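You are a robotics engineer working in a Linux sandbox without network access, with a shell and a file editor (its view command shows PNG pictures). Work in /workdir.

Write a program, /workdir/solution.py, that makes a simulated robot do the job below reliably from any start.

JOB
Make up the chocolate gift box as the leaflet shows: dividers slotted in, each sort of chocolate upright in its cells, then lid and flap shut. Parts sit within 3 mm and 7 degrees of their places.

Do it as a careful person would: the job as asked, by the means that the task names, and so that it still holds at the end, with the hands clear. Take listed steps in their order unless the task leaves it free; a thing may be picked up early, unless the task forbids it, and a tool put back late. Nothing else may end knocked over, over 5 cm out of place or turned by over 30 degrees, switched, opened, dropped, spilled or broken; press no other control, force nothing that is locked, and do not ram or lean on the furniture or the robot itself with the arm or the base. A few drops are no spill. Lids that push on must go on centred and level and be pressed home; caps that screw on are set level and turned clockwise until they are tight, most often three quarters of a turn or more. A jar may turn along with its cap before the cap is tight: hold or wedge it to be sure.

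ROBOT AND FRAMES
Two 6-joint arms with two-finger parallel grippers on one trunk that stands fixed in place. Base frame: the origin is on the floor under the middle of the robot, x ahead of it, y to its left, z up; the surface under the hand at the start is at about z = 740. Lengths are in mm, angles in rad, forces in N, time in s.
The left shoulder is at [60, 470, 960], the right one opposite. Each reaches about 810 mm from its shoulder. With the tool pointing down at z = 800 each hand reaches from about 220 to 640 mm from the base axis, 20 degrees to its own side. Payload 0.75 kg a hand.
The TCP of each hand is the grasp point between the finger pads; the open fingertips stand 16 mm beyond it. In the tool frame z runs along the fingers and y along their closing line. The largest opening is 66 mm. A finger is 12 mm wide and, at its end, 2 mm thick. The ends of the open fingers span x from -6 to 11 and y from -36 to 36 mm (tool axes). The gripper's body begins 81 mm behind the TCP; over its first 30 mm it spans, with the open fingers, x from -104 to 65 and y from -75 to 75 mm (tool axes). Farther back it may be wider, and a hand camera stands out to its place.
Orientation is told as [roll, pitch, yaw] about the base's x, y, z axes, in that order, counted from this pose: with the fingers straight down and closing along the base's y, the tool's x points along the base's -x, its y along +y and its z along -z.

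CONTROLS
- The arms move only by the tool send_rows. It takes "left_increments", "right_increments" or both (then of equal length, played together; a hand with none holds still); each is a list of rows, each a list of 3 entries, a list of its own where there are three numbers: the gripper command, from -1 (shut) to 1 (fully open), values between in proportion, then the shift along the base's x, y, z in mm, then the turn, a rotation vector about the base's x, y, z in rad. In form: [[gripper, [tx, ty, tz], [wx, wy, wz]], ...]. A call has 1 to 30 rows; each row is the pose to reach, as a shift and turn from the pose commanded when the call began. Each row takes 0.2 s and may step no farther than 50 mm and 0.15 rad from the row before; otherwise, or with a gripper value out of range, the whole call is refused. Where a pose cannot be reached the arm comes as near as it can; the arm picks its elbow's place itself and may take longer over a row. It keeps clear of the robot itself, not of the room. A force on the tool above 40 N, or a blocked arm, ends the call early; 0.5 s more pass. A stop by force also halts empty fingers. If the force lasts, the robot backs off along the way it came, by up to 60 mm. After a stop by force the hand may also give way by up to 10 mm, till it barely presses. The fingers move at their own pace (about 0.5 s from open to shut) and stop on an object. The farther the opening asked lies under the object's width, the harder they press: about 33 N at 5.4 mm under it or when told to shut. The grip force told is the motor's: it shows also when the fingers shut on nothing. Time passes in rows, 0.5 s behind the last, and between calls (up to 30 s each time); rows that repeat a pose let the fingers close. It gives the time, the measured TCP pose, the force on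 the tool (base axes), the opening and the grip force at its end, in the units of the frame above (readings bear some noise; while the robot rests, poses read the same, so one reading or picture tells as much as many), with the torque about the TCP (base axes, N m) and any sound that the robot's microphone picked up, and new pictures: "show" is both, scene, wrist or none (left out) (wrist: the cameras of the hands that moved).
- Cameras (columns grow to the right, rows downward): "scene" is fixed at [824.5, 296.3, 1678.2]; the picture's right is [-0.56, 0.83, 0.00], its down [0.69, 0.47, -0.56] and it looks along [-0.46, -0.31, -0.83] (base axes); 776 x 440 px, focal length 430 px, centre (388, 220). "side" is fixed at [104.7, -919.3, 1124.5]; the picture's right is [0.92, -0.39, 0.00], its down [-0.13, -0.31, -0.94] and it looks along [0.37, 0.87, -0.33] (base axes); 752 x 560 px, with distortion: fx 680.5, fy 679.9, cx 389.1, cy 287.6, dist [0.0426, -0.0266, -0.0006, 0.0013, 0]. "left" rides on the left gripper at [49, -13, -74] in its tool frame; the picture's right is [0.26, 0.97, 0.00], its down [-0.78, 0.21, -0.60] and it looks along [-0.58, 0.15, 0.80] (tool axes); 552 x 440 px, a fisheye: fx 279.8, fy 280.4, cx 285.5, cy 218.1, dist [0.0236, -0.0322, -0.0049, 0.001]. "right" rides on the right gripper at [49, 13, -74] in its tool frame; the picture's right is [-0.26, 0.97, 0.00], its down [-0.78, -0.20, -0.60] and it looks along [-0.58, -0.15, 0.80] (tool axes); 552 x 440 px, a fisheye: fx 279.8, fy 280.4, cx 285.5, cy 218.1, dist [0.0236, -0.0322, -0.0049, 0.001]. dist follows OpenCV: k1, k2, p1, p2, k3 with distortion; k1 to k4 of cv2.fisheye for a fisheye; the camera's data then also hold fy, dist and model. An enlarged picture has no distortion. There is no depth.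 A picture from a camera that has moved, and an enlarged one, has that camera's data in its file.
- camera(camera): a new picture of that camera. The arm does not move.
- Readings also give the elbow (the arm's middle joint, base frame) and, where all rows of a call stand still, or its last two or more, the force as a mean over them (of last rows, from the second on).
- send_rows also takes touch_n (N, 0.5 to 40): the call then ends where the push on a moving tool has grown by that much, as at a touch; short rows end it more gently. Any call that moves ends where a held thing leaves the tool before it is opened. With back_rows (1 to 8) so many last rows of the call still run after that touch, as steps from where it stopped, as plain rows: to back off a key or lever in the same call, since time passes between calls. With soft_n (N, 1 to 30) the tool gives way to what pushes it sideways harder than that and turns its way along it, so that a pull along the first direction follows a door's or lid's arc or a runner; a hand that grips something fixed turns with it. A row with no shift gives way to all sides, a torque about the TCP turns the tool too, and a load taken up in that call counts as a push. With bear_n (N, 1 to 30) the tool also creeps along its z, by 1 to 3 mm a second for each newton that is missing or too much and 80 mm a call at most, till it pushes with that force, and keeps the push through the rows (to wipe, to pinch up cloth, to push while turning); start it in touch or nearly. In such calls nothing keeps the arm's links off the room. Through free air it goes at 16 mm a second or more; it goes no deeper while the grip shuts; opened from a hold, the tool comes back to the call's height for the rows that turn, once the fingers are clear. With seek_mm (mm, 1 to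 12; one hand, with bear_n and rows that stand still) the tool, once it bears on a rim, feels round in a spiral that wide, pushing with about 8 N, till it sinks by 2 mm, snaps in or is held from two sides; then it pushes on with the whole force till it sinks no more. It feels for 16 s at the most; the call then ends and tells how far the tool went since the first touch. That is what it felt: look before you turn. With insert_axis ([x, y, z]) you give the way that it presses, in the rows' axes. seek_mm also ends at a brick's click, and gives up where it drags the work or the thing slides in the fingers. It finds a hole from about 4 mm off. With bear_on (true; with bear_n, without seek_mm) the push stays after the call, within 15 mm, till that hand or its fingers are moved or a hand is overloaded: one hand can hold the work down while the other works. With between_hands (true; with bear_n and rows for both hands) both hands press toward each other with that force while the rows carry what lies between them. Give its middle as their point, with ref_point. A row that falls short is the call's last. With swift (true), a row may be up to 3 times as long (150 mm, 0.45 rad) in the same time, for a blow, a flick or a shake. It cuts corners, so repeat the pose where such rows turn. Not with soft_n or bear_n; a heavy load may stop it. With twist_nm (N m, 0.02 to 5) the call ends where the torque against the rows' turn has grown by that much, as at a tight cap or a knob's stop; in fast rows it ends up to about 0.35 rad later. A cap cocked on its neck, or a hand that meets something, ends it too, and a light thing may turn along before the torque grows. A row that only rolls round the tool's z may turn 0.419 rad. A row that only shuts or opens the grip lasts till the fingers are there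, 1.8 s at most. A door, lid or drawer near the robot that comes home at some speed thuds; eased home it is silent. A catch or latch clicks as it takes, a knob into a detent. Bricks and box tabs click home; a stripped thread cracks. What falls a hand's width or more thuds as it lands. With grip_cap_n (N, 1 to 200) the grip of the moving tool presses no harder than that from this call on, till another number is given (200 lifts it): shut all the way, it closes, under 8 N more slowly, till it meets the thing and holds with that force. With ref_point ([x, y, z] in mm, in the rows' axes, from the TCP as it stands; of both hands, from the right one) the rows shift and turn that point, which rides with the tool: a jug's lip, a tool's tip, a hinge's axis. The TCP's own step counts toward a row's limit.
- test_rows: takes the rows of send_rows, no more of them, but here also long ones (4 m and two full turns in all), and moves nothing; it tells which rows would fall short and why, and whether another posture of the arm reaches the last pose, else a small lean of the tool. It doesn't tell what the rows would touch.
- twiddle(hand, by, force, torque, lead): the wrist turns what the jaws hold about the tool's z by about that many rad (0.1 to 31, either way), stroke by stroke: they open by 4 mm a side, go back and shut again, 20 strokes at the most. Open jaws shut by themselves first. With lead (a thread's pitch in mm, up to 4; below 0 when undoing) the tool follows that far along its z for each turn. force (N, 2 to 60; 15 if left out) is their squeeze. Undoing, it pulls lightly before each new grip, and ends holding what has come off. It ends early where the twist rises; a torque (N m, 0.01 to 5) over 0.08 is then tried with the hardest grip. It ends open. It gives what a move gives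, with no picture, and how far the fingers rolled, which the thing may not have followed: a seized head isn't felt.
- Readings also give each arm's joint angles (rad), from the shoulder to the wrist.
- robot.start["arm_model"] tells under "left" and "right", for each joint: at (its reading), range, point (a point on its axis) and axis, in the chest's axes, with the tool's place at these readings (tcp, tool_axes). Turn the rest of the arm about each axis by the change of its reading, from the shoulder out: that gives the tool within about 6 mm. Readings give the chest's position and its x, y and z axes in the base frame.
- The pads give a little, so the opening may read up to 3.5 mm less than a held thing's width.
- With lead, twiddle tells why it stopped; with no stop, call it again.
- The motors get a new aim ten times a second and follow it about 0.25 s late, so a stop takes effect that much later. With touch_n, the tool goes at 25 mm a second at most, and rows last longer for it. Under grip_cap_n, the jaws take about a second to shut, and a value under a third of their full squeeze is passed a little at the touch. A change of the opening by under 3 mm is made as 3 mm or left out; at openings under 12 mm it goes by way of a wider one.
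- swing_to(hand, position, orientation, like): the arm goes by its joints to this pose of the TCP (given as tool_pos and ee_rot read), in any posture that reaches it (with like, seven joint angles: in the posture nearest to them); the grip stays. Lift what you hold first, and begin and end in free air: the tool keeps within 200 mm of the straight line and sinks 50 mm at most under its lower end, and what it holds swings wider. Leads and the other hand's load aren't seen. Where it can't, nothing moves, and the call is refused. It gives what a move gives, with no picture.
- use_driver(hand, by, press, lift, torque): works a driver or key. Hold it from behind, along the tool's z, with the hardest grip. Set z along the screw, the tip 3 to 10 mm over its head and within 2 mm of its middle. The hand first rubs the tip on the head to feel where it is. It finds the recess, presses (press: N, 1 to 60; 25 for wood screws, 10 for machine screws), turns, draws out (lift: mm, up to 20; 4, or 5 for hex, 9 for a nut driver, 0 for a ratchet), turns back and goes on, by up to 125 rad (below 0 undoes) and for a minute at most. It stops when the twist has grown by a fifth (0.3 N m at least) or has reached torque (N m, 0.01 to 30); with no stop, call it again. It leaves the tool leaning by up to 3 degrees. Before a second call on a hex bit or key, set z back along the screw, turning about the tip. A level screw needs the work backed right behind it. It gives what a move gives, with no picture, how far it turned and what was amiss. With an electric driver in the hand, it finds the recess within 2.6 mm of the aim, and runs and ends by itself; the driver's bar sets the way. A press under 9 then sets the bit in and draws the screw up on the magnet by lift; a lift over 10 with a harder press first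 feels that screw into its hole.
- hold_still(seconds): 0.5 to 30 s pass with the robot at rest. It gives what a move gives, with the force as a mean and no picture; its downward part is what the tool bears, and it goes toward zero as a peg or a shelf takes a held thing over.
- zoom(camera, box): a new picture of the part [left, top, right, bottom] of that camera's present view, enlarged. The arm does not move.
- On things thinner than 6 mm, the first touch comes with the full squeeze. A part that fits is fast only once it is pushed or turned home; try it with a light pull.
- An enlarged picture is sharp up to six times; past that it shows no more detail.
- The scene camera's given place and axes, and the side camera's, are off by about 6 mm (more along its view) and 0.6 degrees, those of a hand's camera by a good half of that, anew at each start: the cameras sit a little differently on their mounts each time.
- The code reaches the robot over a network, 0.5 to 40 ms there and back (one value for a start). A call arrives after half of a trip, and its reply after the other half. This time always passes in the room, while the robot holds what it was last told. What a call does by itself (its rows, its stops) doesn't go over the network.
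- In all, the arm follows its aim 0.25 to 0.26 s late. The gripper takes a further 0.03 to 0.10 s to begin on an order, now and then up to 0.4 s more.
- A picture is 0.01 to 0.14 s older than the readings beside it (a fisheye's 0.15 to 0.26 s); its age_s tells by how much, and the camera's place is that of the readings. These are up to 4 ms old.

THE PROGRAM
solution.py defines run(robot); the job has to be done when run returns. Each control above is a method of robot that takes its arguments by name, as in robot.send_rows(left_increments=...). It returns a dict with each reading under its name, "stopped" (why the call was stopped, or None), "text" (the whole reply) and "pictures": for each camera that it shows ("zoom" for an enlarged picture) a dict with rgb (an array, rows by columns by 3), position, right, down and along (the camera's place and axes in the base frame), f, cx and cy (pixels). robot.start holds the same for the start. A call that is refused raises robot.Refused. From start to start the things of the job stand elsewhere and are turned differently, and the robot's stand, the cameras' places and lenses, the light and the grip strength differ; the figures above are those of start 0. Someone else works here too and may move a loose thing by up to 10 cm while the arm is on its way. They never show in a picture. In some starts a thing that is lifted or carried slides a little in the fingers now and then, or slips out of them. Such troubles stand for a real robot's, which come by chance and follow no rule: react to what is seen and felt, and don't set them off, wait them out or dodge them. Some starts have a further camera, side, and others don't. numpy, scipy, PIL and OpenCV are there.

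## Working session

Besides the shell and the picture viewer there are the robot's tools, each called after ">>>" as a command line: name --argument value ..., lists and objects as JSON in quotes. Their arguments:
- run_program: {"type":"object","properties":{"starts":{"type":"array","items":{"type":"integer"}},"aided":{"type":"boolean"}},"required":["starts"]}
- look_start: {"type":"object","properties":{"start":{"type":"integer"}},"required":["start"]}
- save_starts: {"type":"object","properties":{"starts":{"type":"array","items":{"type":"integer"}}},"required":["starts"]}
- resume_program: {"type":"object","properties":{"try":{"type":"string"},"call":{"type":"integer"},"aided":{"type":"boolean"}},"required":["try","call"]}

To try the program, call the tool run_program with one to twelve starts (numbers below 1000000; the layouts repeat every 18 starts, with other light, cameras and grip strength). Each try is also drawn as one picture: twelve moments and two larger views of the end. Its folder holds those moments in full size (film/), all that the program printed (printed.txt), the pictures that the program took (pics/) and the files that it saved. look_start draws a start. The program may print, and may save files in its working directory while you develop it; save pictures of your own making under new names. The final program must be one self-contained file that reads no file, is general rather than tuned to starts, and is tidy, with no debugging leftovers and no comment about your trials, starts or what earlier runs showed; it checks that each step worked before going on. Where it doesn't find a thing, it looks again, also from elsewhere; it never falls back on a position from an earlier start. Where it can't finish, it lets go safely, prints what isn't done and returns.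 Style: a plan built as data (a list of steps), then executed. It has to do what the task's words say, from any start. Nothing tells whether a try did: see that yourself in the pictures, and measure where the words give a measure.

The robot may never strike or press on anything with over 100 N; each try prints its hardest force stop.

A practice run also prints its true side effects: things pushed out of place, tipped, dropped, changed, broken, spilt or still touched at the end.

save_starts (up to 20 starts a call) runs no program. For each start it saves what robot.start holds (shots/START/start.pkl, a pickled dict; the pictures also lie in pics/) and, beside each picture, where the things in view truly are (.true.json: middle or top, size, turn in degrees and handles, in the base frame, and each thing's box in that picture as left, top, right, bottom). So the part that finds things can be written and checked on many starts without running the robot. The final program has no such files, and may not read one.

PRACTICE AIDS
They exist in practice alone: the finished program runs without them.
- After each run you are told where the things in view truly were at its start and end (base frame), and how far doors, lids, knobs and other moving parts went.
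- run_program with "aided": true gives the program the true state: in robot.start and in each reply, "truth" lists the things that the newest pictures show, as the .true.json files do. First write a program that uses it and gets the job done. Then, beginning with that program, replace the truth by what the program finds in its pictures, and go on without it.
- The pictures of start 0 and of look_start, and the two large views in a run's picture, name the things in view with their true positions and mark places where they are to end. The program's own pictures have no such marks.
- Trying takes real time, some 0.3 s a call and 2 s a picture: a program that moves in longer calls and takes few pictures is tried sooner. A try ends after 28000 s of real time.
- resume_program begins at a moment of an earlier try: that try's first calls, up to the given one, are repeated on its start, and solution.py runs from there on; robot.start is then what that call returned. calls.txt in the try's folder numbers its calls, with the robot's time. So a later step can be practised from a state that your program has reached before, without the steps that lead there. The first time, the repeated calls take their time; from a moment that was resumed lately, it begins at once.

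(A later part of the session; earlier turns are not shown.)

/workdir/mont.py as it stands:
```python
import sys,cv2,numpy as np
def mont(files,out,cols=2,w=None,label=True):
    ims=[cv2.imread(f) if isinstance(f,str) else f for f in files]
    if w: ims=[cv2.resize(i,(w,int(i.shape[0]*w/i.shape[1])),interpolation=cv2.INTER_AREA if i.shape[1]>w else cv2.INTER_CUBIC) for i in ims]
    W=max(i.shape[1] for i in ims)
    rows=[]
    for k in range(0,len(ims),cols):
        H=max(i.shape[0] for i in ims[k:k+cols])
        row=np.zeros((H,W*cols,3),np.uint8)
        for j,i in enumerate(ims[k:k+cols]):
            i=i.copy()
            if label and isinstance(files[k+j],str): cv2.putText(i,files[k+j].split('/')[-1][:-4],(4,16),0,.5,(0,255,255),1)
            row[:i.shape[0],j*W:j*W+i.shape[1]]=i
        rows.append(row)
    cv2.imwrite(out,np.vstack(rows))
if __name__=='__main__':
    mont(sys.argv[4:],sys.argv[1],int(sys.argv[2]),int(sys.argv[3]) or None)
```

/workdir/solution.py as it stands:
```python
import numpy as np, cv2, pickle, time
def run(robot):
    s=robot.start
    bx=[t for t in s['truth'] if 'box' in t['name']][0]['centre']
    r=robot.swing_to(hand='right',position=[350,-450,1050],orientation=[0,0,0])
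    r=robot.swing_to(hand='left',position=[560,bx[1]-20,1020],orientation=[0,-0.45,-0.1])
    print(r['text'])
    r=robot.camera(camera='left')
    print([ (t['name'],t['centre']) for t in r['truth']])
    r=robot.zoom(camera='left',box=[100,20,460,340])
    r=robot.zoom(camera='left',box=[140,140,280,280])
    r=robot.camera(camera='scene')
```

```bash
cd /workdir; cat > lib0.py <<'EOF'
import numpy as np, cv2, pickle, time
from scipy.spatial.transform import Rotation as Rot
R0=np.diag([-1.,1.,-1.])
def rpy2R(e): return Rot.from_euler('xyz',e).as_matrix()@R0
def R2rpy(R): return Rot.from_matrix(R@R0).as_euler('xyz')
def rv(v): return Rot.from_rotvec(v).as_matrix()
def logR(R): return Rot.from_matrix(R).as_rotvec()
def fk(m,q,chest=np.array([0,0,960.])):
    R=np.eye(3);t=np.zeros(3)
    for a,p,q0,qq in zip(m['axis'],m['point'],m['at'],q):
        a=np.array(a,float);p=np.array(p,float)
        if np.linalg.norm(a)<.5: continue
        Ri=rv(a/np.linalg.norm(a)*(qq-q0))
        t=t+R@(p-Ri@p);R=R@Ri
    return R@np.array(m['tcp'])+t+chest, R@np.array(m['tool_axes']).T
def pose(r,h): return np.array(r[h+'_tool_pos']),rpy2R(r[h+'_ee_rot'])
def gval(w): return float(np.clip(w/33.-1,-1,1))
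class A:
    def __init__(s,robot): s.robot=robot; s.r=robot.start; s.g={'left':1.,'right':1.}; s.log=[]
    def rows(s,h,dp,dr=(0,0,0),g=None,step=40,astep=.12,hold=0,**k):
        if g is not None: s.g[h]=g
        dp=np.array(dp,float);dr=np.array(dr,float)
        n=max(1,int(np.ceil(max(np.linalg.norm(dp)/step,np.linalg.norm(dr)/astep))))
        if n+hold>30:
            s.rows(h,dp/2,dr/2,step=step,astep=astep,**k); return s.rows(h,dp/2,dr/2,step=step,astep=astep,hold=hold,**k)
        rows=[[s.g[h],(dp*min(1,(i+1)/n)).tolist(),(dr*min(1,(i+1)/n)).tolist()] for i in range(n+hold)]
        s.r=s.robot.send_rows(**{h+'_increments':rows},**k); s.log.append((h,dp,dr,{a:b for a,b in s.r.items() if a!='pictures'}))
        if s.r['stopped']: print('STOPPED',s.r['stopped'])
        return s.r
    def to(s,h,p,R,n=1,**k):
        for i in range(n):
            p0,Rc=pose(s.r,h)
            s.rows(h,np.array(p)-p0,logR(R@Rc.T),**k)
        return s.r
    def say(s,h,tag=''):
        r=s.r; print(tag,r['time'],r[h+'_tool_pos'],r[h+'_ee_rot'],r[h+'_wrist_force'],r[h+'_width'],r[h+'_gripper_force'])
def thing(r,name): return [t for t in r['truth'] if name in t['name']]
def Rz(a): return rv([0,0,a])
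EOF
cat > mk.sh <<'EOF'
#!/bin/bash
cat "$@" > /workdir/solution.py
EOF
chmod +x mk.sh
cat > e1.py <<'EOF'
def run(robot):
    a=A(robot)
    bx=thing(robot.start,'box')[0]['centre']
    a.to('right',[350,-450,1050],rpy2R([0,0,0]))
    a.to('left',[560,bx[1]+60,1000],rpy2R([0,-0.6,-0.3])); a.say('left')
    r=robot.camera(camera='left')
    r=robot.zoom(camera='left',box=[100,20,460,340])
    r=robot.zoom(camera='left',box=[160,100,300,240])
EOF
./mk.sh lib0.py e1.py
python3 - <<'EOF'
from lib0 import *
d=pickle.load(open('shots/0/start.pkl','rb'))
p,R=fk(d['arm_model']['left'],[1.117, 0.492, 0.0, 1.588, -1.518, 1.052, 1.99]); print(p,R2rpy(R))
for h in ('left','right'):
    p,R=fk(d['arm_model'][h],[0,0,0,np.pi/2,0,0,0]); print(p,R.round(2))
    p,R=fk(d['arm_model'][h],[0,0,0,np.pi/2,0,np.pi/2,0]); print(p,R.round(2))
EOF
```

```text
[451.53274344  62.23393299 993.95847719] [ 0.03603705 -1.28581617 -0.02604031]
[ 619.22995405  469.95759568 1260.13377519] [[ 0.  0.  1.]
 [-0.  1. -0.]
 [-1. -0.  0.]]
[ 419.68283682  469.96503201 1060.36609471] [[-1. -0.  0.]
 [-0.  1. -0.]
 [-0.  0. -1.]]
[ 619.29664229 -469.90763169 1260.1162007 ] [[ 0. -0.  1.]
 [ 0.  1.  0.]
 [-1.  0.  0.]]
[ 419.62132877 -469.91612604 1060.30491801] [[-1.  0.  0.]
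 [ 0.  1.  0.]
 [-0.  0. -1.]]
```

>>> run_program --starts '[3,9]' --aided true

```text
start 3: the program ran to its end; ended at 3 s after 5 calls; force stops 0; side effects: none; picture: runs/004_start3/film.png
truly, at the start (base frame, mm): chocolate gift box middle [481.0, 5.0, 757.0], turned 111.0 degrees; long divider middle [594.0, 266.0, 766.0], turned -92.0 degrees; long divider middle [552.0, 268.0, 766.0], turned -92.0 degrees; short divider middle [510.0, 269.0, 766.0], turned -92.0 degrees; short divider middle [468.0, 271.0, 766.0], turned -92.0 degrees; short divider middle [426.0, 272.0, 766.0], turned -92.0 degrees; foiled chocolate middle [397.0, -148.0, 768.0], turned -178.0 degrees; star chocolate middle [499.0, -271.0, 767.0], turned 63.0 degrees; nut chocolate middle [360.0, -411.0, 752.0], turned 116.0 degrees; star chocolate middle [446.0, -157.0, 767.0], turned -104.0 degrees; nut chocolate middle [440.0, -241.0, 767.0], turned -76.0 degrees; foiled chocolate middle [558.0, -252.0, 768.0], turned -48.0 degrees; foiled chocolate middle [367.0, -311.0, 753.0], turned 113.0 degrees; nut chocolate middle [479.0, -350.0, 767.0], turned 162.0 degrees; star chocolate middle [650.0, -240.0, 753.0], turned 105.0 degrees; nut chocolate middle [618.0, -432.0, 753.0], turned -163.0 degrees
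truly, at the end (base frame, mm): chocolate gift box middle [481.0, 5.0, 757.0], turned 111.0 degrees; long divider middle [594.0, 266.0, 766.0], turned -92.0 degrees; long divider middle [552.0, 268.0, 766.0], turned -92.0 degrees; short divider middle [510.0, 269.0, 766.0], turned -92.0 degrees; short divider middle [468.0, 271.0, 766.0], turned -92.0 degrees; short divider middle [426.0, 272.0, 766.0], turned -92.0 degrees; foiled chocolate middle [397.0, -148.0, 768.0], turned -178.0 degrees; star chocolate middle [499.0, -271.0, 767.0], turned 63.0 degrees; nut chocolate middle [360.0, -411.0, 752.0], turned 116.0 degrees; star chocolate middle [446.0, -157.0, 767.0], turned -104.0 degrees; nut chocolate middle [440.0, -241.0, 767.0], turned -76.0 degrees; foiled chocolate middle [558.0, -252.0, 768.0], turned -48.0 degrees; foiled chocolate middle [367.0, -311.0, 753.0], turned 113.0 degrees; nut chocolate middle [479.0, -350.0, 767.0], turned 162.0 degrees; star chocolate middle [650.0, -240.0, 753.0], turned 105.0 degrees; nut chocolate middle [618.0, -432.0, 753.0], turned -163.0 degrees
 3.3 [557.9, 67.2, 998.8] [-0.011, -0.583, -0.297] [-8.0, 6.4, -1.5] 66.1 0.1

start 9: the program ran to its end; ended at 5 s after 5 calls; force stops 0; side effects: none; picture: runs/004_start9/film.png
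truly, at the start (base frame, mm): chocolate gift box middle [515.0, 105.0, 757.0], turned 83.0 degrees; long divider middle [582.0, 415.0, 766.0], turned -96.0 degrees; long divider middle [540.0, 420.0, 766.0], turned -96.0 degrees; short divider middle [499.0, 424.0, 766.0], turned -96.0 degrees; short divider middle [457.0, 429.0, 766.0], turned -96.0 degrees; short divider middle [415.0, 433.0, 766.0], turned -96.0 degrees; foiled chocolate middle [500.0, -154.0, 768.0], turned -139.0 degrees; star chocolate middle [670.0, -247.0, 752.0], turned -110.0 degrees; nut chocolate middle [403.0, -230.0, 767.0], turned 145.0 degrees; star chocolate middle [433.0, -154.0, 767.0], turned -87.0 degrees; nut chocolate middle [484.0, -53.0, 767.0], turned -37.0 degrees; foiled chocolate middle [571.0, -265.0, 768.0], turned -106.0 degrees; foiled chocolate middle [558.0, -163.0, 768.0], turned -166.0 degrees; nut chocolate middle [633.0, -173.0, 752.0], turned -94.0 degrees; star chocolate middle [352.0, -258.0, 752.0], turned 110.0 degrees; nut chocolate middle [387.0, -12.0, 754.0], turned 180.0 degrees
truly, at the end (base frame, mm): chocolate gift box middle [515.0, 105.0, 757.0], turned 83.0 degrees; long divider middle [582.0, 415.0, 766.0], turned -96.0 degrees; long divider middle [540.0, 420.0, 766.0], turned -96.0 degrees; short divider middle [499.0, 424.0, 766.0], turned -96.0 degrees; short divider middle [457.0, 429.0, 766.0], turned -96.0 degrees; short divider middle [415.0, 433.0, 766.0], turned -96.0 degrees; foiled chocolate middle [500.0, -154.0, 768.0], turned -139.0 degrees; star chocolate middle [670.0, -247.0, 752.0], turned -110.0 degrees; nut chocolate middle [403.0, -230.0, 767.0], turned 145.0 degrees; star chocolate middle [433.0, -154.0, 767.0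], turned -87.0 degrees; nut chocolate middle [484.0, -53.0, 767.0], turned -37.0 degrees; foiled chocolate middle [571.0, -265.0, 768.0], turned -106.0 degrees; foiled chocolate middle [558.0, -163.0, 768.0], turned -166.0 degrees; nut chocolate middle [633.0, -173.0, 752.0], turned -94.0 degrees; star chocolate middle [352.0, -258.0, 752.0], turned 110.0 degrees; nut chocolate middle [387.0, -12.0, 754.0], turned 180.0 degrees
 4.5 [554.5, 166.6, 995.5] [-0.011, -0.581, -0.298] [-7.5, 4.7, -1.3] 66.1 0.0
```

```bash
cd /workdir; python3 - <<'EOF'
import cv2
from mont import mont
ims=[]
for s in (3,9):
    i=cv2.imread(f'runs/004_start{s}/pics/004_zoom.png'); ims.append(cv2.resize(cv2.rotate(i,cv2.ROTATE_180),None,fx=1.4,fy=1.4,interpolation=cv2.INTER_CUBIC))
    i=cv2.imread(f'runs/004_start{s}/pics/005_zoom.png'); ims.append(cv2.rotate(i,cv2.ROTATE_180))
mont(ims,'v/a.png',2)
EOF
```

```text
(no output)
```

View /workdir/v/a.png

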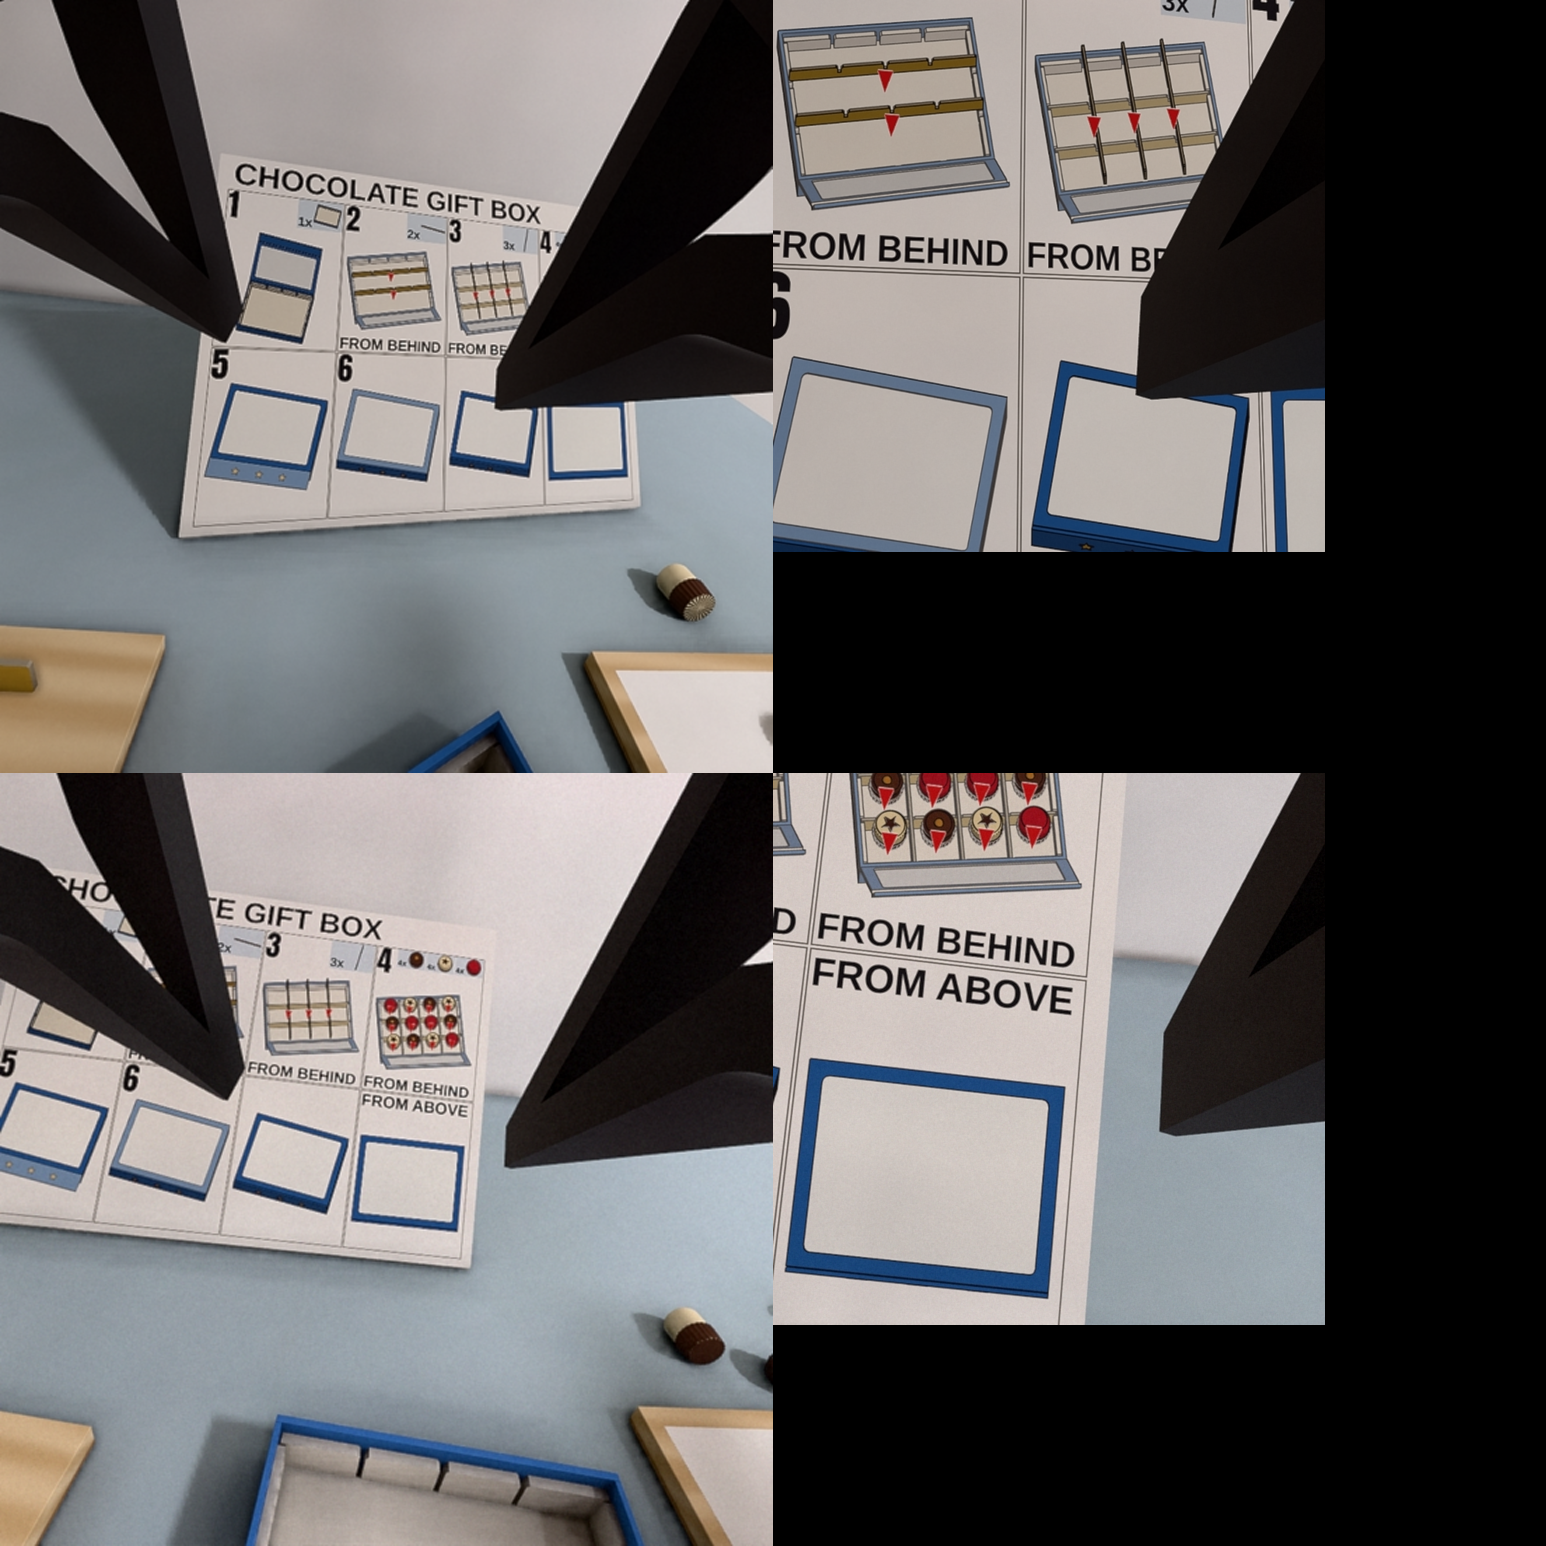

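>>> save_starts --starts '[19,20,22,28,29,37,46,47,101,1009,5003,77777,123457,500001,999983]'

```text
shots/19: start.pkl, pics/000_scene.true.json, pics/000_right.true.json, pics/000_left.true.json, pics/000_side.true.json
shots/20: start.pkl, pics/000_scene.true.json, pics/000_right.true.json, pics/000_left.true.json, pics/000_side.true.json
shots/22: start.pkl, pics/000_scene.true.json, pics/000_right.true.json, pics/000_left.true.json, pics/000_side.true.json
shots/28: start.pkl, pics/000_scene.true.json, pics/000_right.true.json, pics/000_left.true.json, pics/000_side.true.json
shots/29: start.pkl, pics/000_scene.true.json, pics/000_right.true.json, pics/000_left.true.json, pics/000_side.true.json
shots/37: start.pkl, pics/000_scene.true.json, pics/000_right.true.json, pics/000_left.true.json, pics/000_side.true.json
shots/46: start.pkl, pics/000_scene.true.json, pics/000_right.true.json, pics/000_left.true.json, pics/000_side.true.json
shots/47: start.pkl, pics/000_scene.true.json, pics/000_right.true.json, pics/000_left.true.json, pics/000_side.true.json
shots/101: start.pkl, pics/000_scene.true.json, pics/000_right.true.json, pics/000_left.true.json, pics/000_side.true.json
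shots/1009: start.pkl, pics/000_scene.true.json, pics/000_right.true.json, pics/000_left.true.json, pics/000_side.true.json
shots/5003: start.pkl, pics/000_scene.true.json, pics/000_right.true.json, pics/000_left.true.json, pics/000_side.true.json
shots/77777: start.pkl, pics/000_scene.true.json, pics/000_right.true.json, pics/000_left.true.json, pics/000_side.true.json
shots/123457: start.pkl, pics/000_scene.true.json, pics/000_right.true.json, pics/000_left.true.json, pics/000_side.true.json
shots/500001: start.pkl, pics/000_scene.true.json, pics/000_right.true.json, pics/000_left.true.json, pics/000_side.true.json
shots/999983: start.pkl, pics/000_scene.true.json, pics/000_right.true.json, pics/000_left.true.json, pics/000_side.true.json
```

```bash
cd /workdir; python3 - <<'EOF'
import cv2,pickle,numpy as np,os
from mont import mont
from scipy import ndimage as ni
ims=[]
for s in sorted(map(int,os.listdir('shots'))):
    d=pickle.load(open(f'shots/{s}/start.pkl','rb'))
    best=None
    for c,p in d['pictures'].items():
        if c=='right':continue
        im=p['rgb'].astype(float)
        red=((im[...,0]>1.8*im[...,1])&(im[...,0]>1.6*im[...,2])&(im[...,0]>90))
        l,n=ni.label(red)
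        if n<5: continue
        cen=np.array(ni.center_of_mass(red,l,range(1,n+1)))
        D=np.linalg.norm(cen[:,None]-cen[None],axis=2)
        k=(D<26).sum(1); i=k.argmax()
        sc=k[i]+ (2 if c=='side' else 0)
        if best is None or sc>best[0]: best=(sc,c,cen[D[i]<26].mean(0))
    _,c,(y,x)=best
    im=cv2.getRectSubPix(d['pictures'][c]['rgb'][:,:,::-1].copy(),(64,64),(x,y))
    im=cv2.resize(im,(220,220),interpolation=cv2.INTER_CUBIC)
    if c=='left': im=cv2.rotate(im,cv2.ROTATE_180)
    cv2.putText(im,f'{s} {c}',(2,14),0,.5,(255,0,0),2); ims.append(im)
    if s>17: print(s,list(d['pictures']),d['left_tool_pos'],[ (t['centre'],t['yaw']) for t in __import__('json').load(open(f'shots/{s}/pics/000_scene.true.json'))['things'] if 'box' in t['name']])
mont(ims,'v/a.png',7)
EOF
```

```text
19 ['scene', 'right', 'left', 'side'] [343.2, 81.9, 984.2] [([395.0, 68.0, 757.0], 39.0)]
20 ['scene', 'right', 'left', 'side'] [319.5, 151.9, 1016.1] [([465.0, 182.0, 757.0], -119.0)]
22 ['scene', 'right', 'left', 'side'] [270.2, 104.9, 1073.7] [([446.0, 55.0, 757.0], -23.0)]
28 ['scene', 'right', 'left', 'side'] [279.7, 74.2, 1060.4] [([432.0, 30.0, 757.0], 27.0)]
29 ['scene', 'right', 'left', 'side'] [329.9, 128.5, 1025.1] [([411.0, 86.0, 757.0], 77.0)]
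37 ['scene', 'right', 'left', 'side'] [343.4, 82.4, 981.8] [([395.0, 68.0, 757.0], 39.0)]
46 ['scene', 'right', 'left', 'side'] [335.1, 111.7, 991.0] [([432.0, 30.0, 757.0], 27.0)]
47 ['scene', 'right', 'left', 'side'] [319.3, 153.9, 1053.4] [([411.0, 86.0, 757.0], 77.0)]
101 ['scene', 'right', 'left', 'side'] [325.2, 140.6, 1039.8] [([411.0, 86.0, 757.0], 77.0)]
1009 ['scene', 'right', 'left', 'side'] [342.3, 86.2, 976.0] [([395.0, 68.0, 757.0], 39.0)]
5003 ['scene', 'right', 'left', 'side'] [386.4, 157.8, 975.4] [([384.0, 78.0, 757.0], -71.0)]
77777 ['scene', 'right', 'left', 'side'] [326.0, 137.0, 999.9] [([384.0, 78.0, 757.0], -71.0)]
123457 ['scene', 'right', 'left', 'side'] [284.3, 55.8, 1061.6] [([368.0, 20.0, 757.0], -40.0)]
500001 ['scene', 'right', 'left', 'side'] [343.7, 79.0, 986.0] [([398.0, 46.0, 757.0], -166.0)]
999983 ['scene', 'right', 'left', 'side'] [266.0, 116.2, 1062.3] [([411.0, 86.0, 757.0], 77.0)]
```

View /workdir/v/a.png

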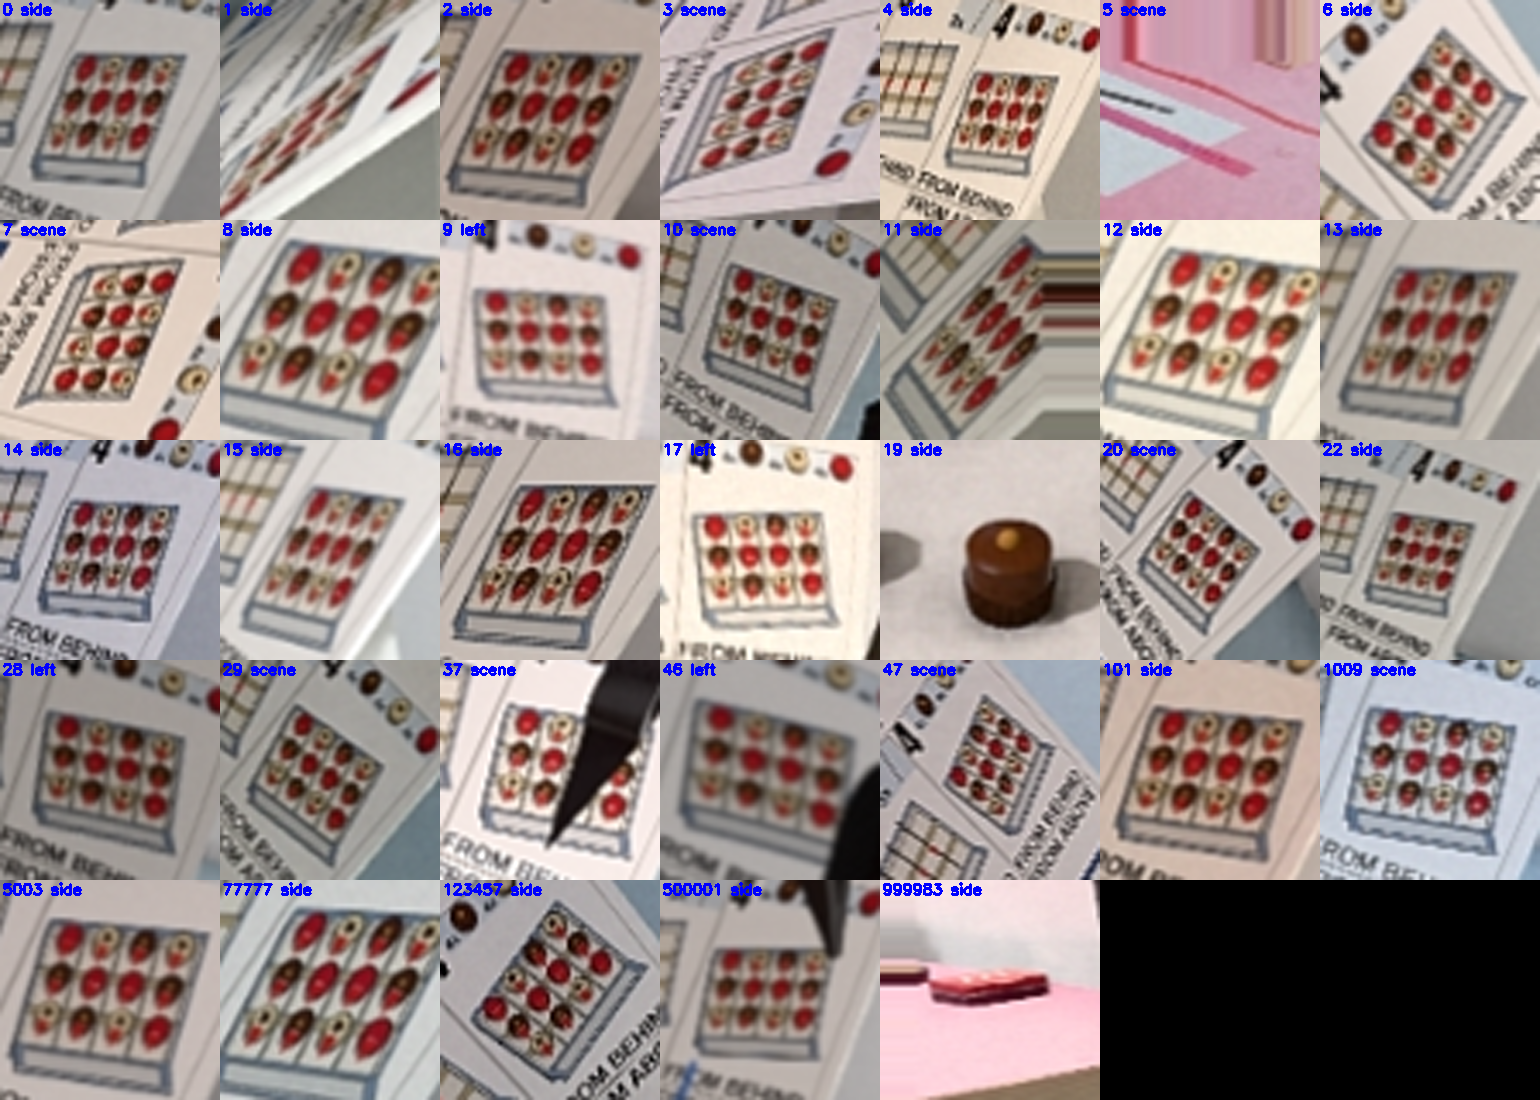

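```bash
cd /workdir
cat >> lib0.py <<'EOF'
def proj(c,P):
    P=np.atleast_2d(P)-c['position']; X=np.stack([P@c['right'],P@c['down'],P@c['along']],-1)
    fy=c.get('fy',c['f'])
    if c.get('model')=='fisheye':
        r=np.hypot(X[:,0],X[:,1]); t=np.arctan2(r,X[:,2]); k=c['dist']
        td=t*(1+k[0]*t**2+k[1]*t**4+k[2]*t**6+k[3]*t**8); x=X[:,:2]*(td/np.maximum(r,1e-9))[:,None]
    else:
        x=X[:,:2]/X[:,2:]
        if c.get('model')=='radial':
            k=c['dist']; r2=(x**2).sum(1); x=x*(1+k[0]*r2+k[1]*r2**2)[:,None]
    return x*[c['f'],fy]+[c['cx'],c['cy']]
def zoomat(robot,cam,c,P,half):
    u,v=proj(c,P)[0]; H,W=c['rgb'].shape[:2]
    hh=half*H/W if cam in('scene','side') else half
    u=np.clip(u,half,W-half); v=np.clip(v,hh,H-hh)
    return robot.zoom(camera=cam,box=[float(u-half),float(v-hh),float(u+half),float(v+hh)])
EOF
cat > e2.py <<'EOF'
def run(robot):
    a=A(robot); S=robot.start['pictures']
    a.to('left',[330,300,1000],rpy2R([0,0,0]),n=2)
    a.to('right',[350,-400,1000],rpy2R([0,0,-0.44]),n=2); a.say('right')
    zoomat(robot,'side',S['side'],[350,-400,1085],190)
    zoomat(robot,'side',S['side'],[350,-400,1025],70)
    a.to('right',[350,-400,1000],rpy2R([0,0,-0.44+np.pi/2]),n=2); a.say('right')
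    zoomat(robot,'side',S['side'],[350,-400,1085],190)
    zoomat(robot,'side',S['side'],[350,-400,1025],70)
    robot.camera(camera='right')
    for w in (40,27,10,0):
        a.rows('right',[0,0,0],g=gval(w),hold=4); a.say('right',w)
        if w in (27,0):
            zoomat(robot,'side',S['side'],[350,-400,1025],70)
            robot.camera(camera='right')
    # box views
    yaw=np.radians(10)
    a.to('left',[430,26,860],rpy2R([0,0,yaw]),n=2); a.say('left')
    robot.camera(camera='left')
    robot.zoom(camera='left',box=[100,0,460,360])
    a.to('left',[440,26,880],rpy2R([0,0.0,yaw-np.pi/2]),n=2); a.say('left')
    robot.camera(camera='left')
    robot.zoom(camera='left',box=[100,0,460,360])
    zoomat(robot,'side',S['side'],[500,34,820],110)
    pickle.dump(a.log,open('log.pkl','wb'))
EOF
./mk.sh lib0.py e2.py
```

```text
(no output)
```

>>> run_program --starts '[0]'

```text
start 0: the program ran to its end; ended at 23 s after 28 calls; force stops 0; side effects: none; picture: runs/006_start0/film.png
truly, at the start (base frame, mm): chocolate gift box middle [475.0, 34.0, 757.0], turned -80.0 degrees; long divider middle [532.0, 323.0, 766.0], turned -93.0 degrees; long divider middle [491.0, 326.0, 766.0], turned -93.0 degrees; short divider middle [449.0, 328.0, 766.0], turned -93.0 degrees; short divider middle [407.0, 330.0, 766.0], turned -93.0 degrees; short divider middle [365.0, 332.0, 766.0], turned -93.0 degrees; foiled chocolate middle [636.0, -387.0, 753.0], turned -88.0 degrees; star chocolate middle [476.0, -288.0, 767.0], turned 47.0 degrees; nut chocolate middle [491.0, -343.0, 767.0], turned 0.0 degrees; star chocolate middle [287.0, -111.0, 752.0], turned 23.0 degrees; nut chocolate middle [426.0, -252.0, 767.0], turned -105.0 degrees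; foiled chocolate middle [310.0, -347.0, 753.0], turned 58.0 degrees; foiled chocolate middle [296.0, -467.0, 753.0], turned 146.0 degrees; nut chocolate middle [575.0, -321.0, 752.0], turned 78.0 degrees; star chocolate middle [382.0, -315.0, 767.0], turned 129.0 degrees; nut chocolate middle [278.0, -242.0, 752.0], turned -123.0 degrees
truly, at the end (base frame, mm): chocolate gift box middle [475.0, 34.0, 757.0], turned -80.0 degrees; long divider middle [532.0, 323.0, 766.0], turned -93.0 degrees; long divider middle [491.0, 326.0, 766.0], turned -93.0 degrees; short divider middle [449.0, 328.0, 766.0], turned -93.0 degrees; short divider middle [407.0, 330.0, 766.0], turned -93.0 degrees; short divider middle [365.0, 332.0, 766.0], turned -93.0 degrees; foiled chocolate middle [636.0, -387.0, 753.0], turned -88.0 degrees; star chocolate middle [476.0, -288.0, 767.0], turned 47.0 degrees; nut chocolate middle [491.0, -343.0, 767.0], turned 0.0 degrees; star chocolate middle [287.0, -111.0, 752.0], turned 23.0 degrees; nut chocolate middle [426.0, -252.0, 767.0], turned -105.0 degrees; foiled chocolate middle [310.0, -347.0, 753.0], turned 58.0 degrees; foiled chocolate middle [296.0, -467.0, 753.0], turned 146.0 degrees; nut chocolate middle [575.0, -321.0, 752.0], turned 78.0 degrees; star chocolate middle [382.0, -315.0, 767.0], turned 129.0 degrees; nut chocolate middle [278.0, -242.0, 752.0], turned -123.0 degrees
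 4.9 [348.9, -399.9, 1000.1] [0.0, -0.002, -0.435] [6.8, 1.3, 1.6] 66.1 0.1
 9.1 [349.4, -401.5, 998.6] [0.009, 0.003, 1.133] [-3.0, -0.7, -1.2] 66.1 0.1
40 10.8 [350.3, -401.5, 998.7] [0.004, 0.001, 1.136] [-3.6, -1.2, -1.4] 40.0 0.0
27 12.5 [350.4, -401.6, 998.9] [0.004, 0.003, 1.136] [-0.6, -0.7, -1.6] 27.0 0.1
10 14.3 [350.0, -401.2, 999.0] [0.005, 0.002, 1.143] [-5.0, -1.9, -2.8] 10.1 0.1
0 16.0 [350.1, -400.9, 999.2] [0.005, 0.004, 1.143] [-3.2, -1.4, -0.8] 0.0 25.7
 19.1 [431.8, 25.8, 860.2] [0.005, -0.003, 0.175] [-11.5, 13.4, -0.5] 66.1 0.0
 23.3 [440.2, 24.2, 871.5] [-0.007, 0.009, -1.396] [12.3, -16.0, -0.2] 66.1 0.1
```

```bash
cd /workdir; P=runs/006_start0/pics; ls $P/*.png | xargs -n1 basename | tr '\n' ' '; python3 mont.py v/a.png 2 0 $P/005_zoom.png $P/006_zoom.png $P/009_zoom.png $P/010_zoom.png $P/014_zoom.png $P/018_zoom.png;  python3 mont.py v/b.png 3 0 $P/011_right.png $P/015_right.png $P/019_right.png $P/022_left.png $P/023_zoom.png $P/026_left.png $P/027_zoom.png $P/028_zoom.png
```

```text
000_left.png 000_right.png 000_scene.png 000_side.png 005_zoom.png 006_zoom.png 010_zoom.png 011_zoom.png 012_right.png 015_zoom.png 016_right.png 020_zoom.png 021_right.png 024_left.png 025_zoom.png 029_left.png 030_zoom.png 031_zoom.png [ WARN:0@0.027] global loadsave.cpp:275 findDecoder imread_('runs/006_start0/pics/009_zoom.png'): can't open/read file: check file path/integrity
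[ WARN:0@0.038] global loadsave.cpp:275 findDecoder imread_('runs/006_start0/pics/014_zoom.png'): can't open/read file: check file path/integrity
[ WARN:0@0.038] global loadsave.cpp:275 findDecoder imread_('runs/006_start0/pics/018_zoom.png'): can't open/read file: check file path/integrity
Traceback (most recent call last):
  File "/workdir/mont.py", line 17, in <module>
    mont(sys.argv[4:],sys.argv[1],int(sys.argv[2]),int(sys.argv[3]) or None)
    ~~~~^^^^^^^^^^^^^^^^^^^^^^^^^^^^^^^^^^^^^^^^^^^^^^^^^^^^^^^^^^^^^^^^^^^^
  File "/workdir/mont.py", line 5, in mont
    W=max(i.shape[1] for i in ims)
  File "/workdir/mont.py", line 5, in <genexpr>
    W=max(i.shape[1] for i in ims)
          ^^^^^^^
AttributeError: 'NoneType' object has no attribute 'shape'
[ WARN:0@0.006] global loadsave.cpp:275 findDecoder imread_('runs/006_start0/pics/011_right.png'): can't open/read file: check file path/integrity
[ WARN:0@0.006] global loadsave.cpp:275 findDecoder imread_('runs/006_start0/pics/015_right.png'): can't open/read file: check file path/integrity
[ WARN:0@0.006] global loadsave.cpp:275 findDecoder imread_('runs/006_start0/pics/019_right.png'): can't open/read file: check file path/integrity
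[ WARN:0@0.006] global loadsave.cpp:275 findDecoder imread_('runs/006_start0/pics/022_left.png'): can't open/read file: check file path/integrity
[ WARN:0@0.006] global loadsave.cpp:275 findDecoder imread_('runs/006_start0/pics/023_zoom.png'): can't open/read file: check file path/integrity
[ WARN:0@0.006] global loadsave.cpp:275 findDecoder imread_('runs/006_start0/pics/026_left.png'): can't open/read file: check file path/integrity
[ WARN:0@0.006] global loadsave.cpp:275 findDecoder imread_('runs/006_start0/pics/027_zoom.png'): can't open/read file: check file path/integrity
[ WARN:0@0.006] global loadsave.cpp:275 findDecoder imread_('runs/006_start0/pics/028_zoom.png'): can't open/read file: check file path/integrity
Traceback (most recent call last):
  File "/workdir/mont.py", line 17, in <module>
    mont(sys.argv[4:],sys.argv[1],int(sys.argv[2]),int(sys.argv[3]) or None)
    ~~~~^^^^^^^^^^^^^^^^^^^^^^^^^^^^^^^^^^^^^^^^^^^^^^^^^^^^^^^^^^^^^^^^^^^^
  File "/workdir/mont.py", line 5, in mont
    W=max(i.shape[1] for i in ims)
  File "/workdir/mont.py", line 5, in <genexpr>
    W=max(i.shape[1] for i in ims)
          ^^^^^^^
AttributeError: 'NoneType' object has no attribute 'shape'
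```

View /workdir/v/a.png

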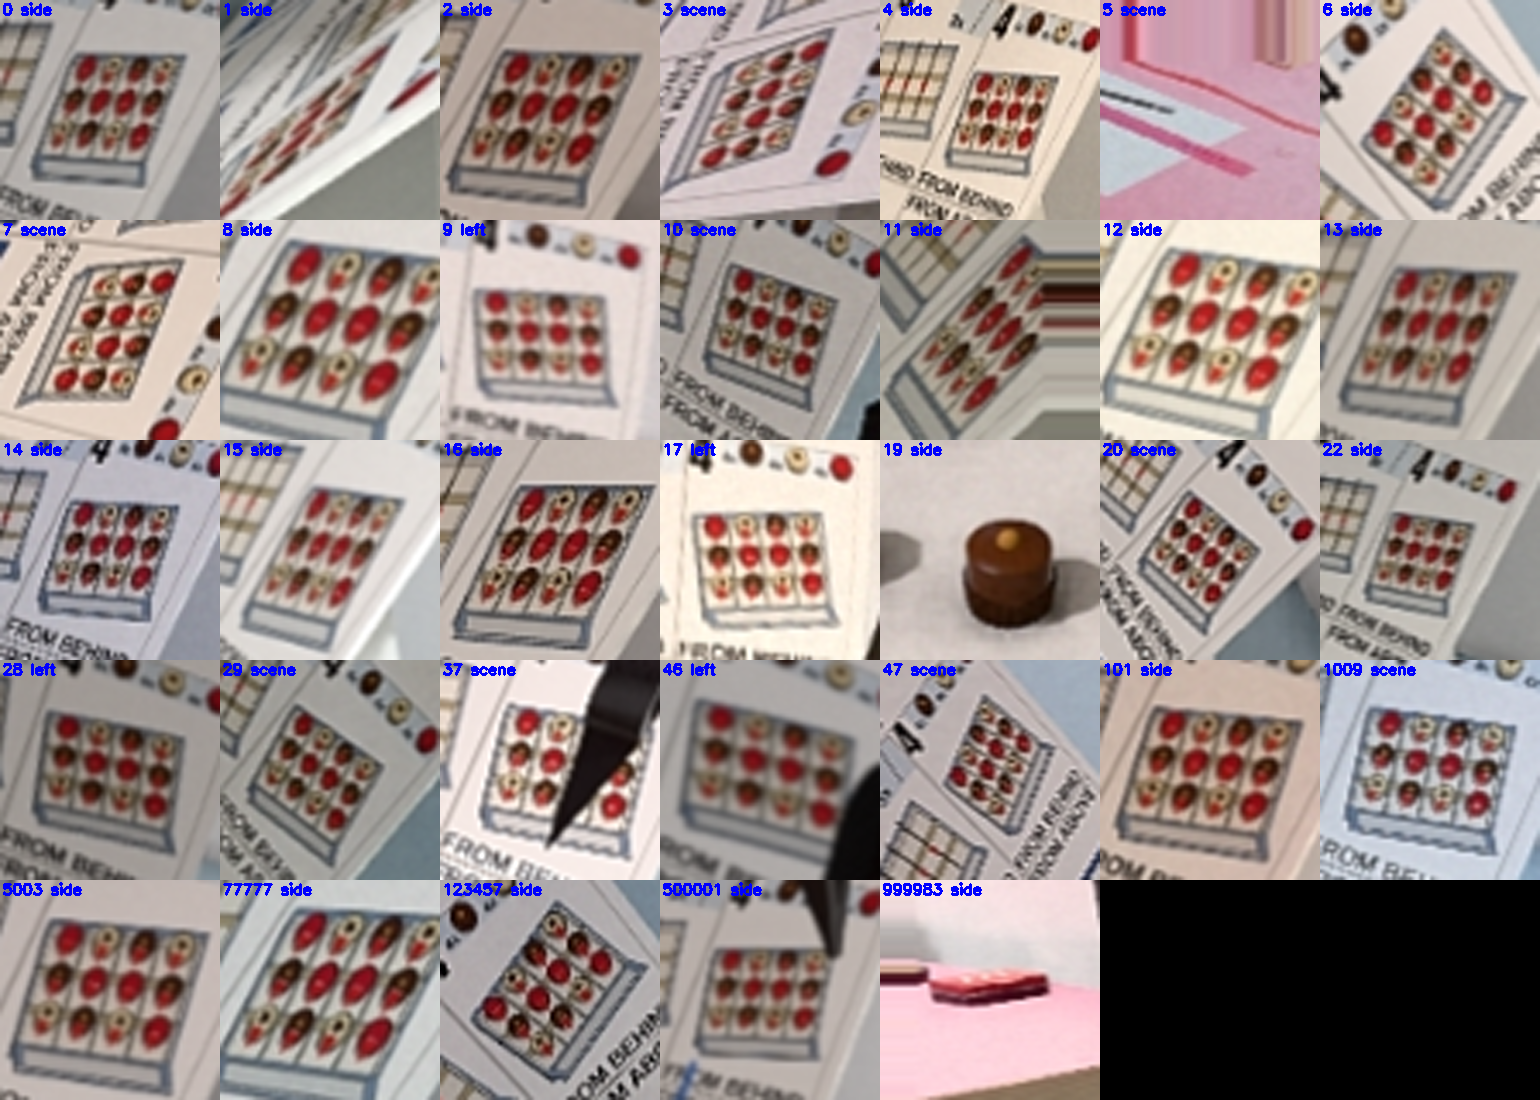

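View /workdir/v/b.png

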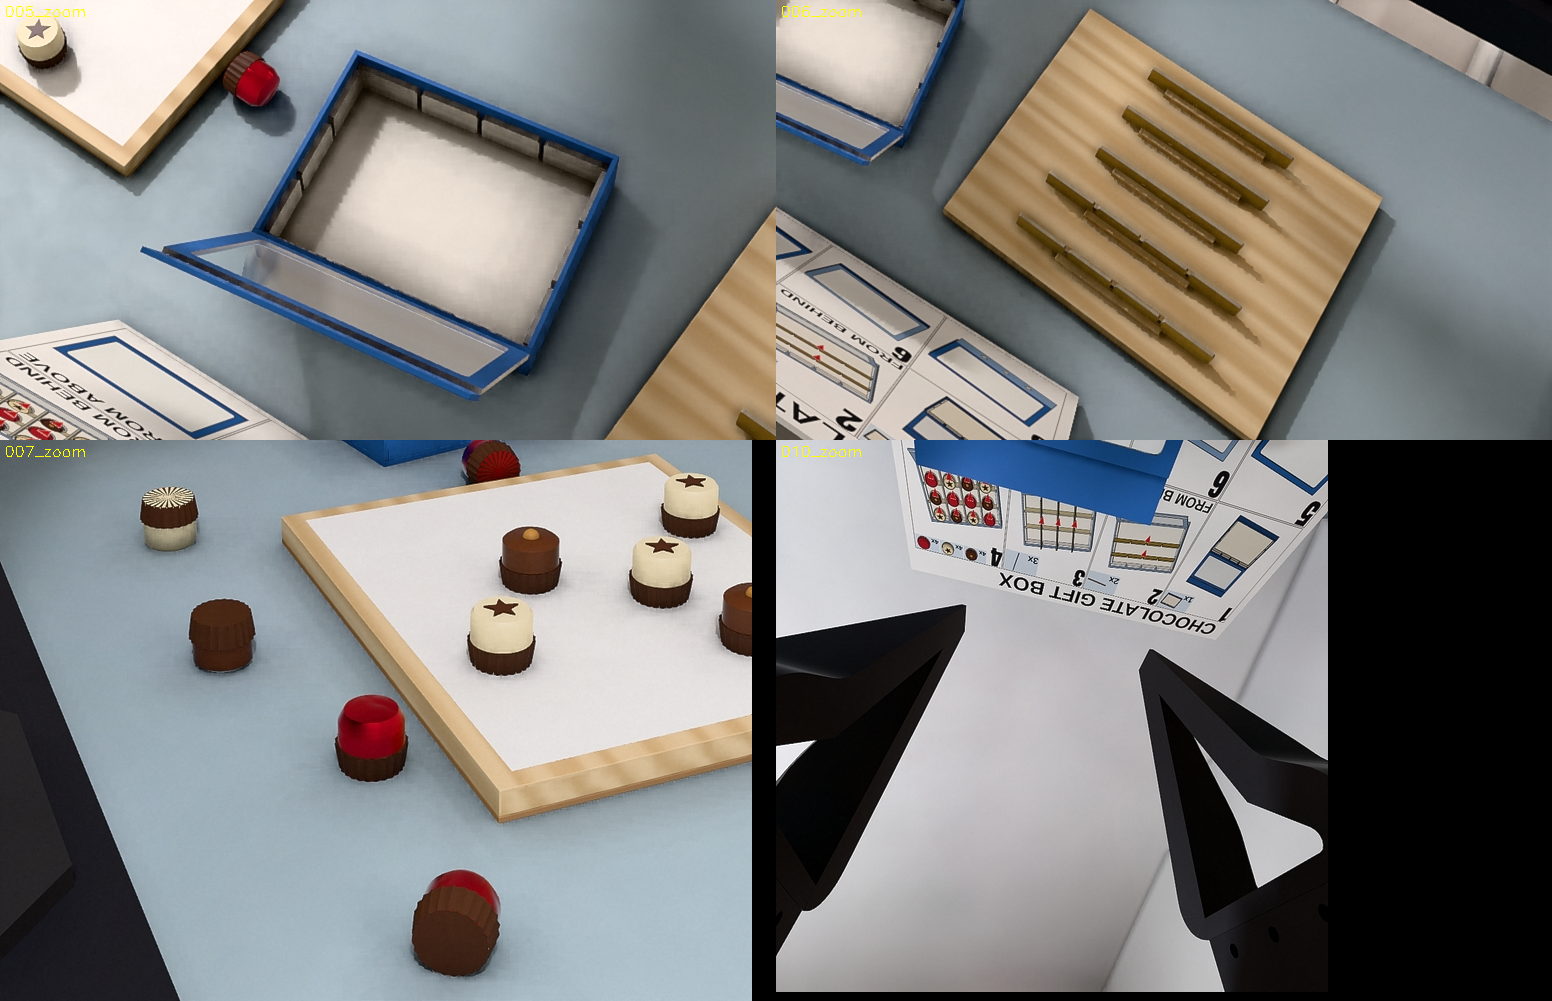

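```bash
cd /workdir; P=runs/006_start0/pics; python3 mont.py v/a.png 2 0 $P/005_zoom.png $P/006_zoom.png $P/010_zoom.png $P/011_zoom.png $P/015_zoom.png $P/031_zoom.png;  python3 mont.py v/b.png 3 0 $P/012_right.png $P/016_right.png $P/021_right.png $P/024_left.png $P/025_zoom.png $P/030_zoom.png
```

```text
(no output)
```

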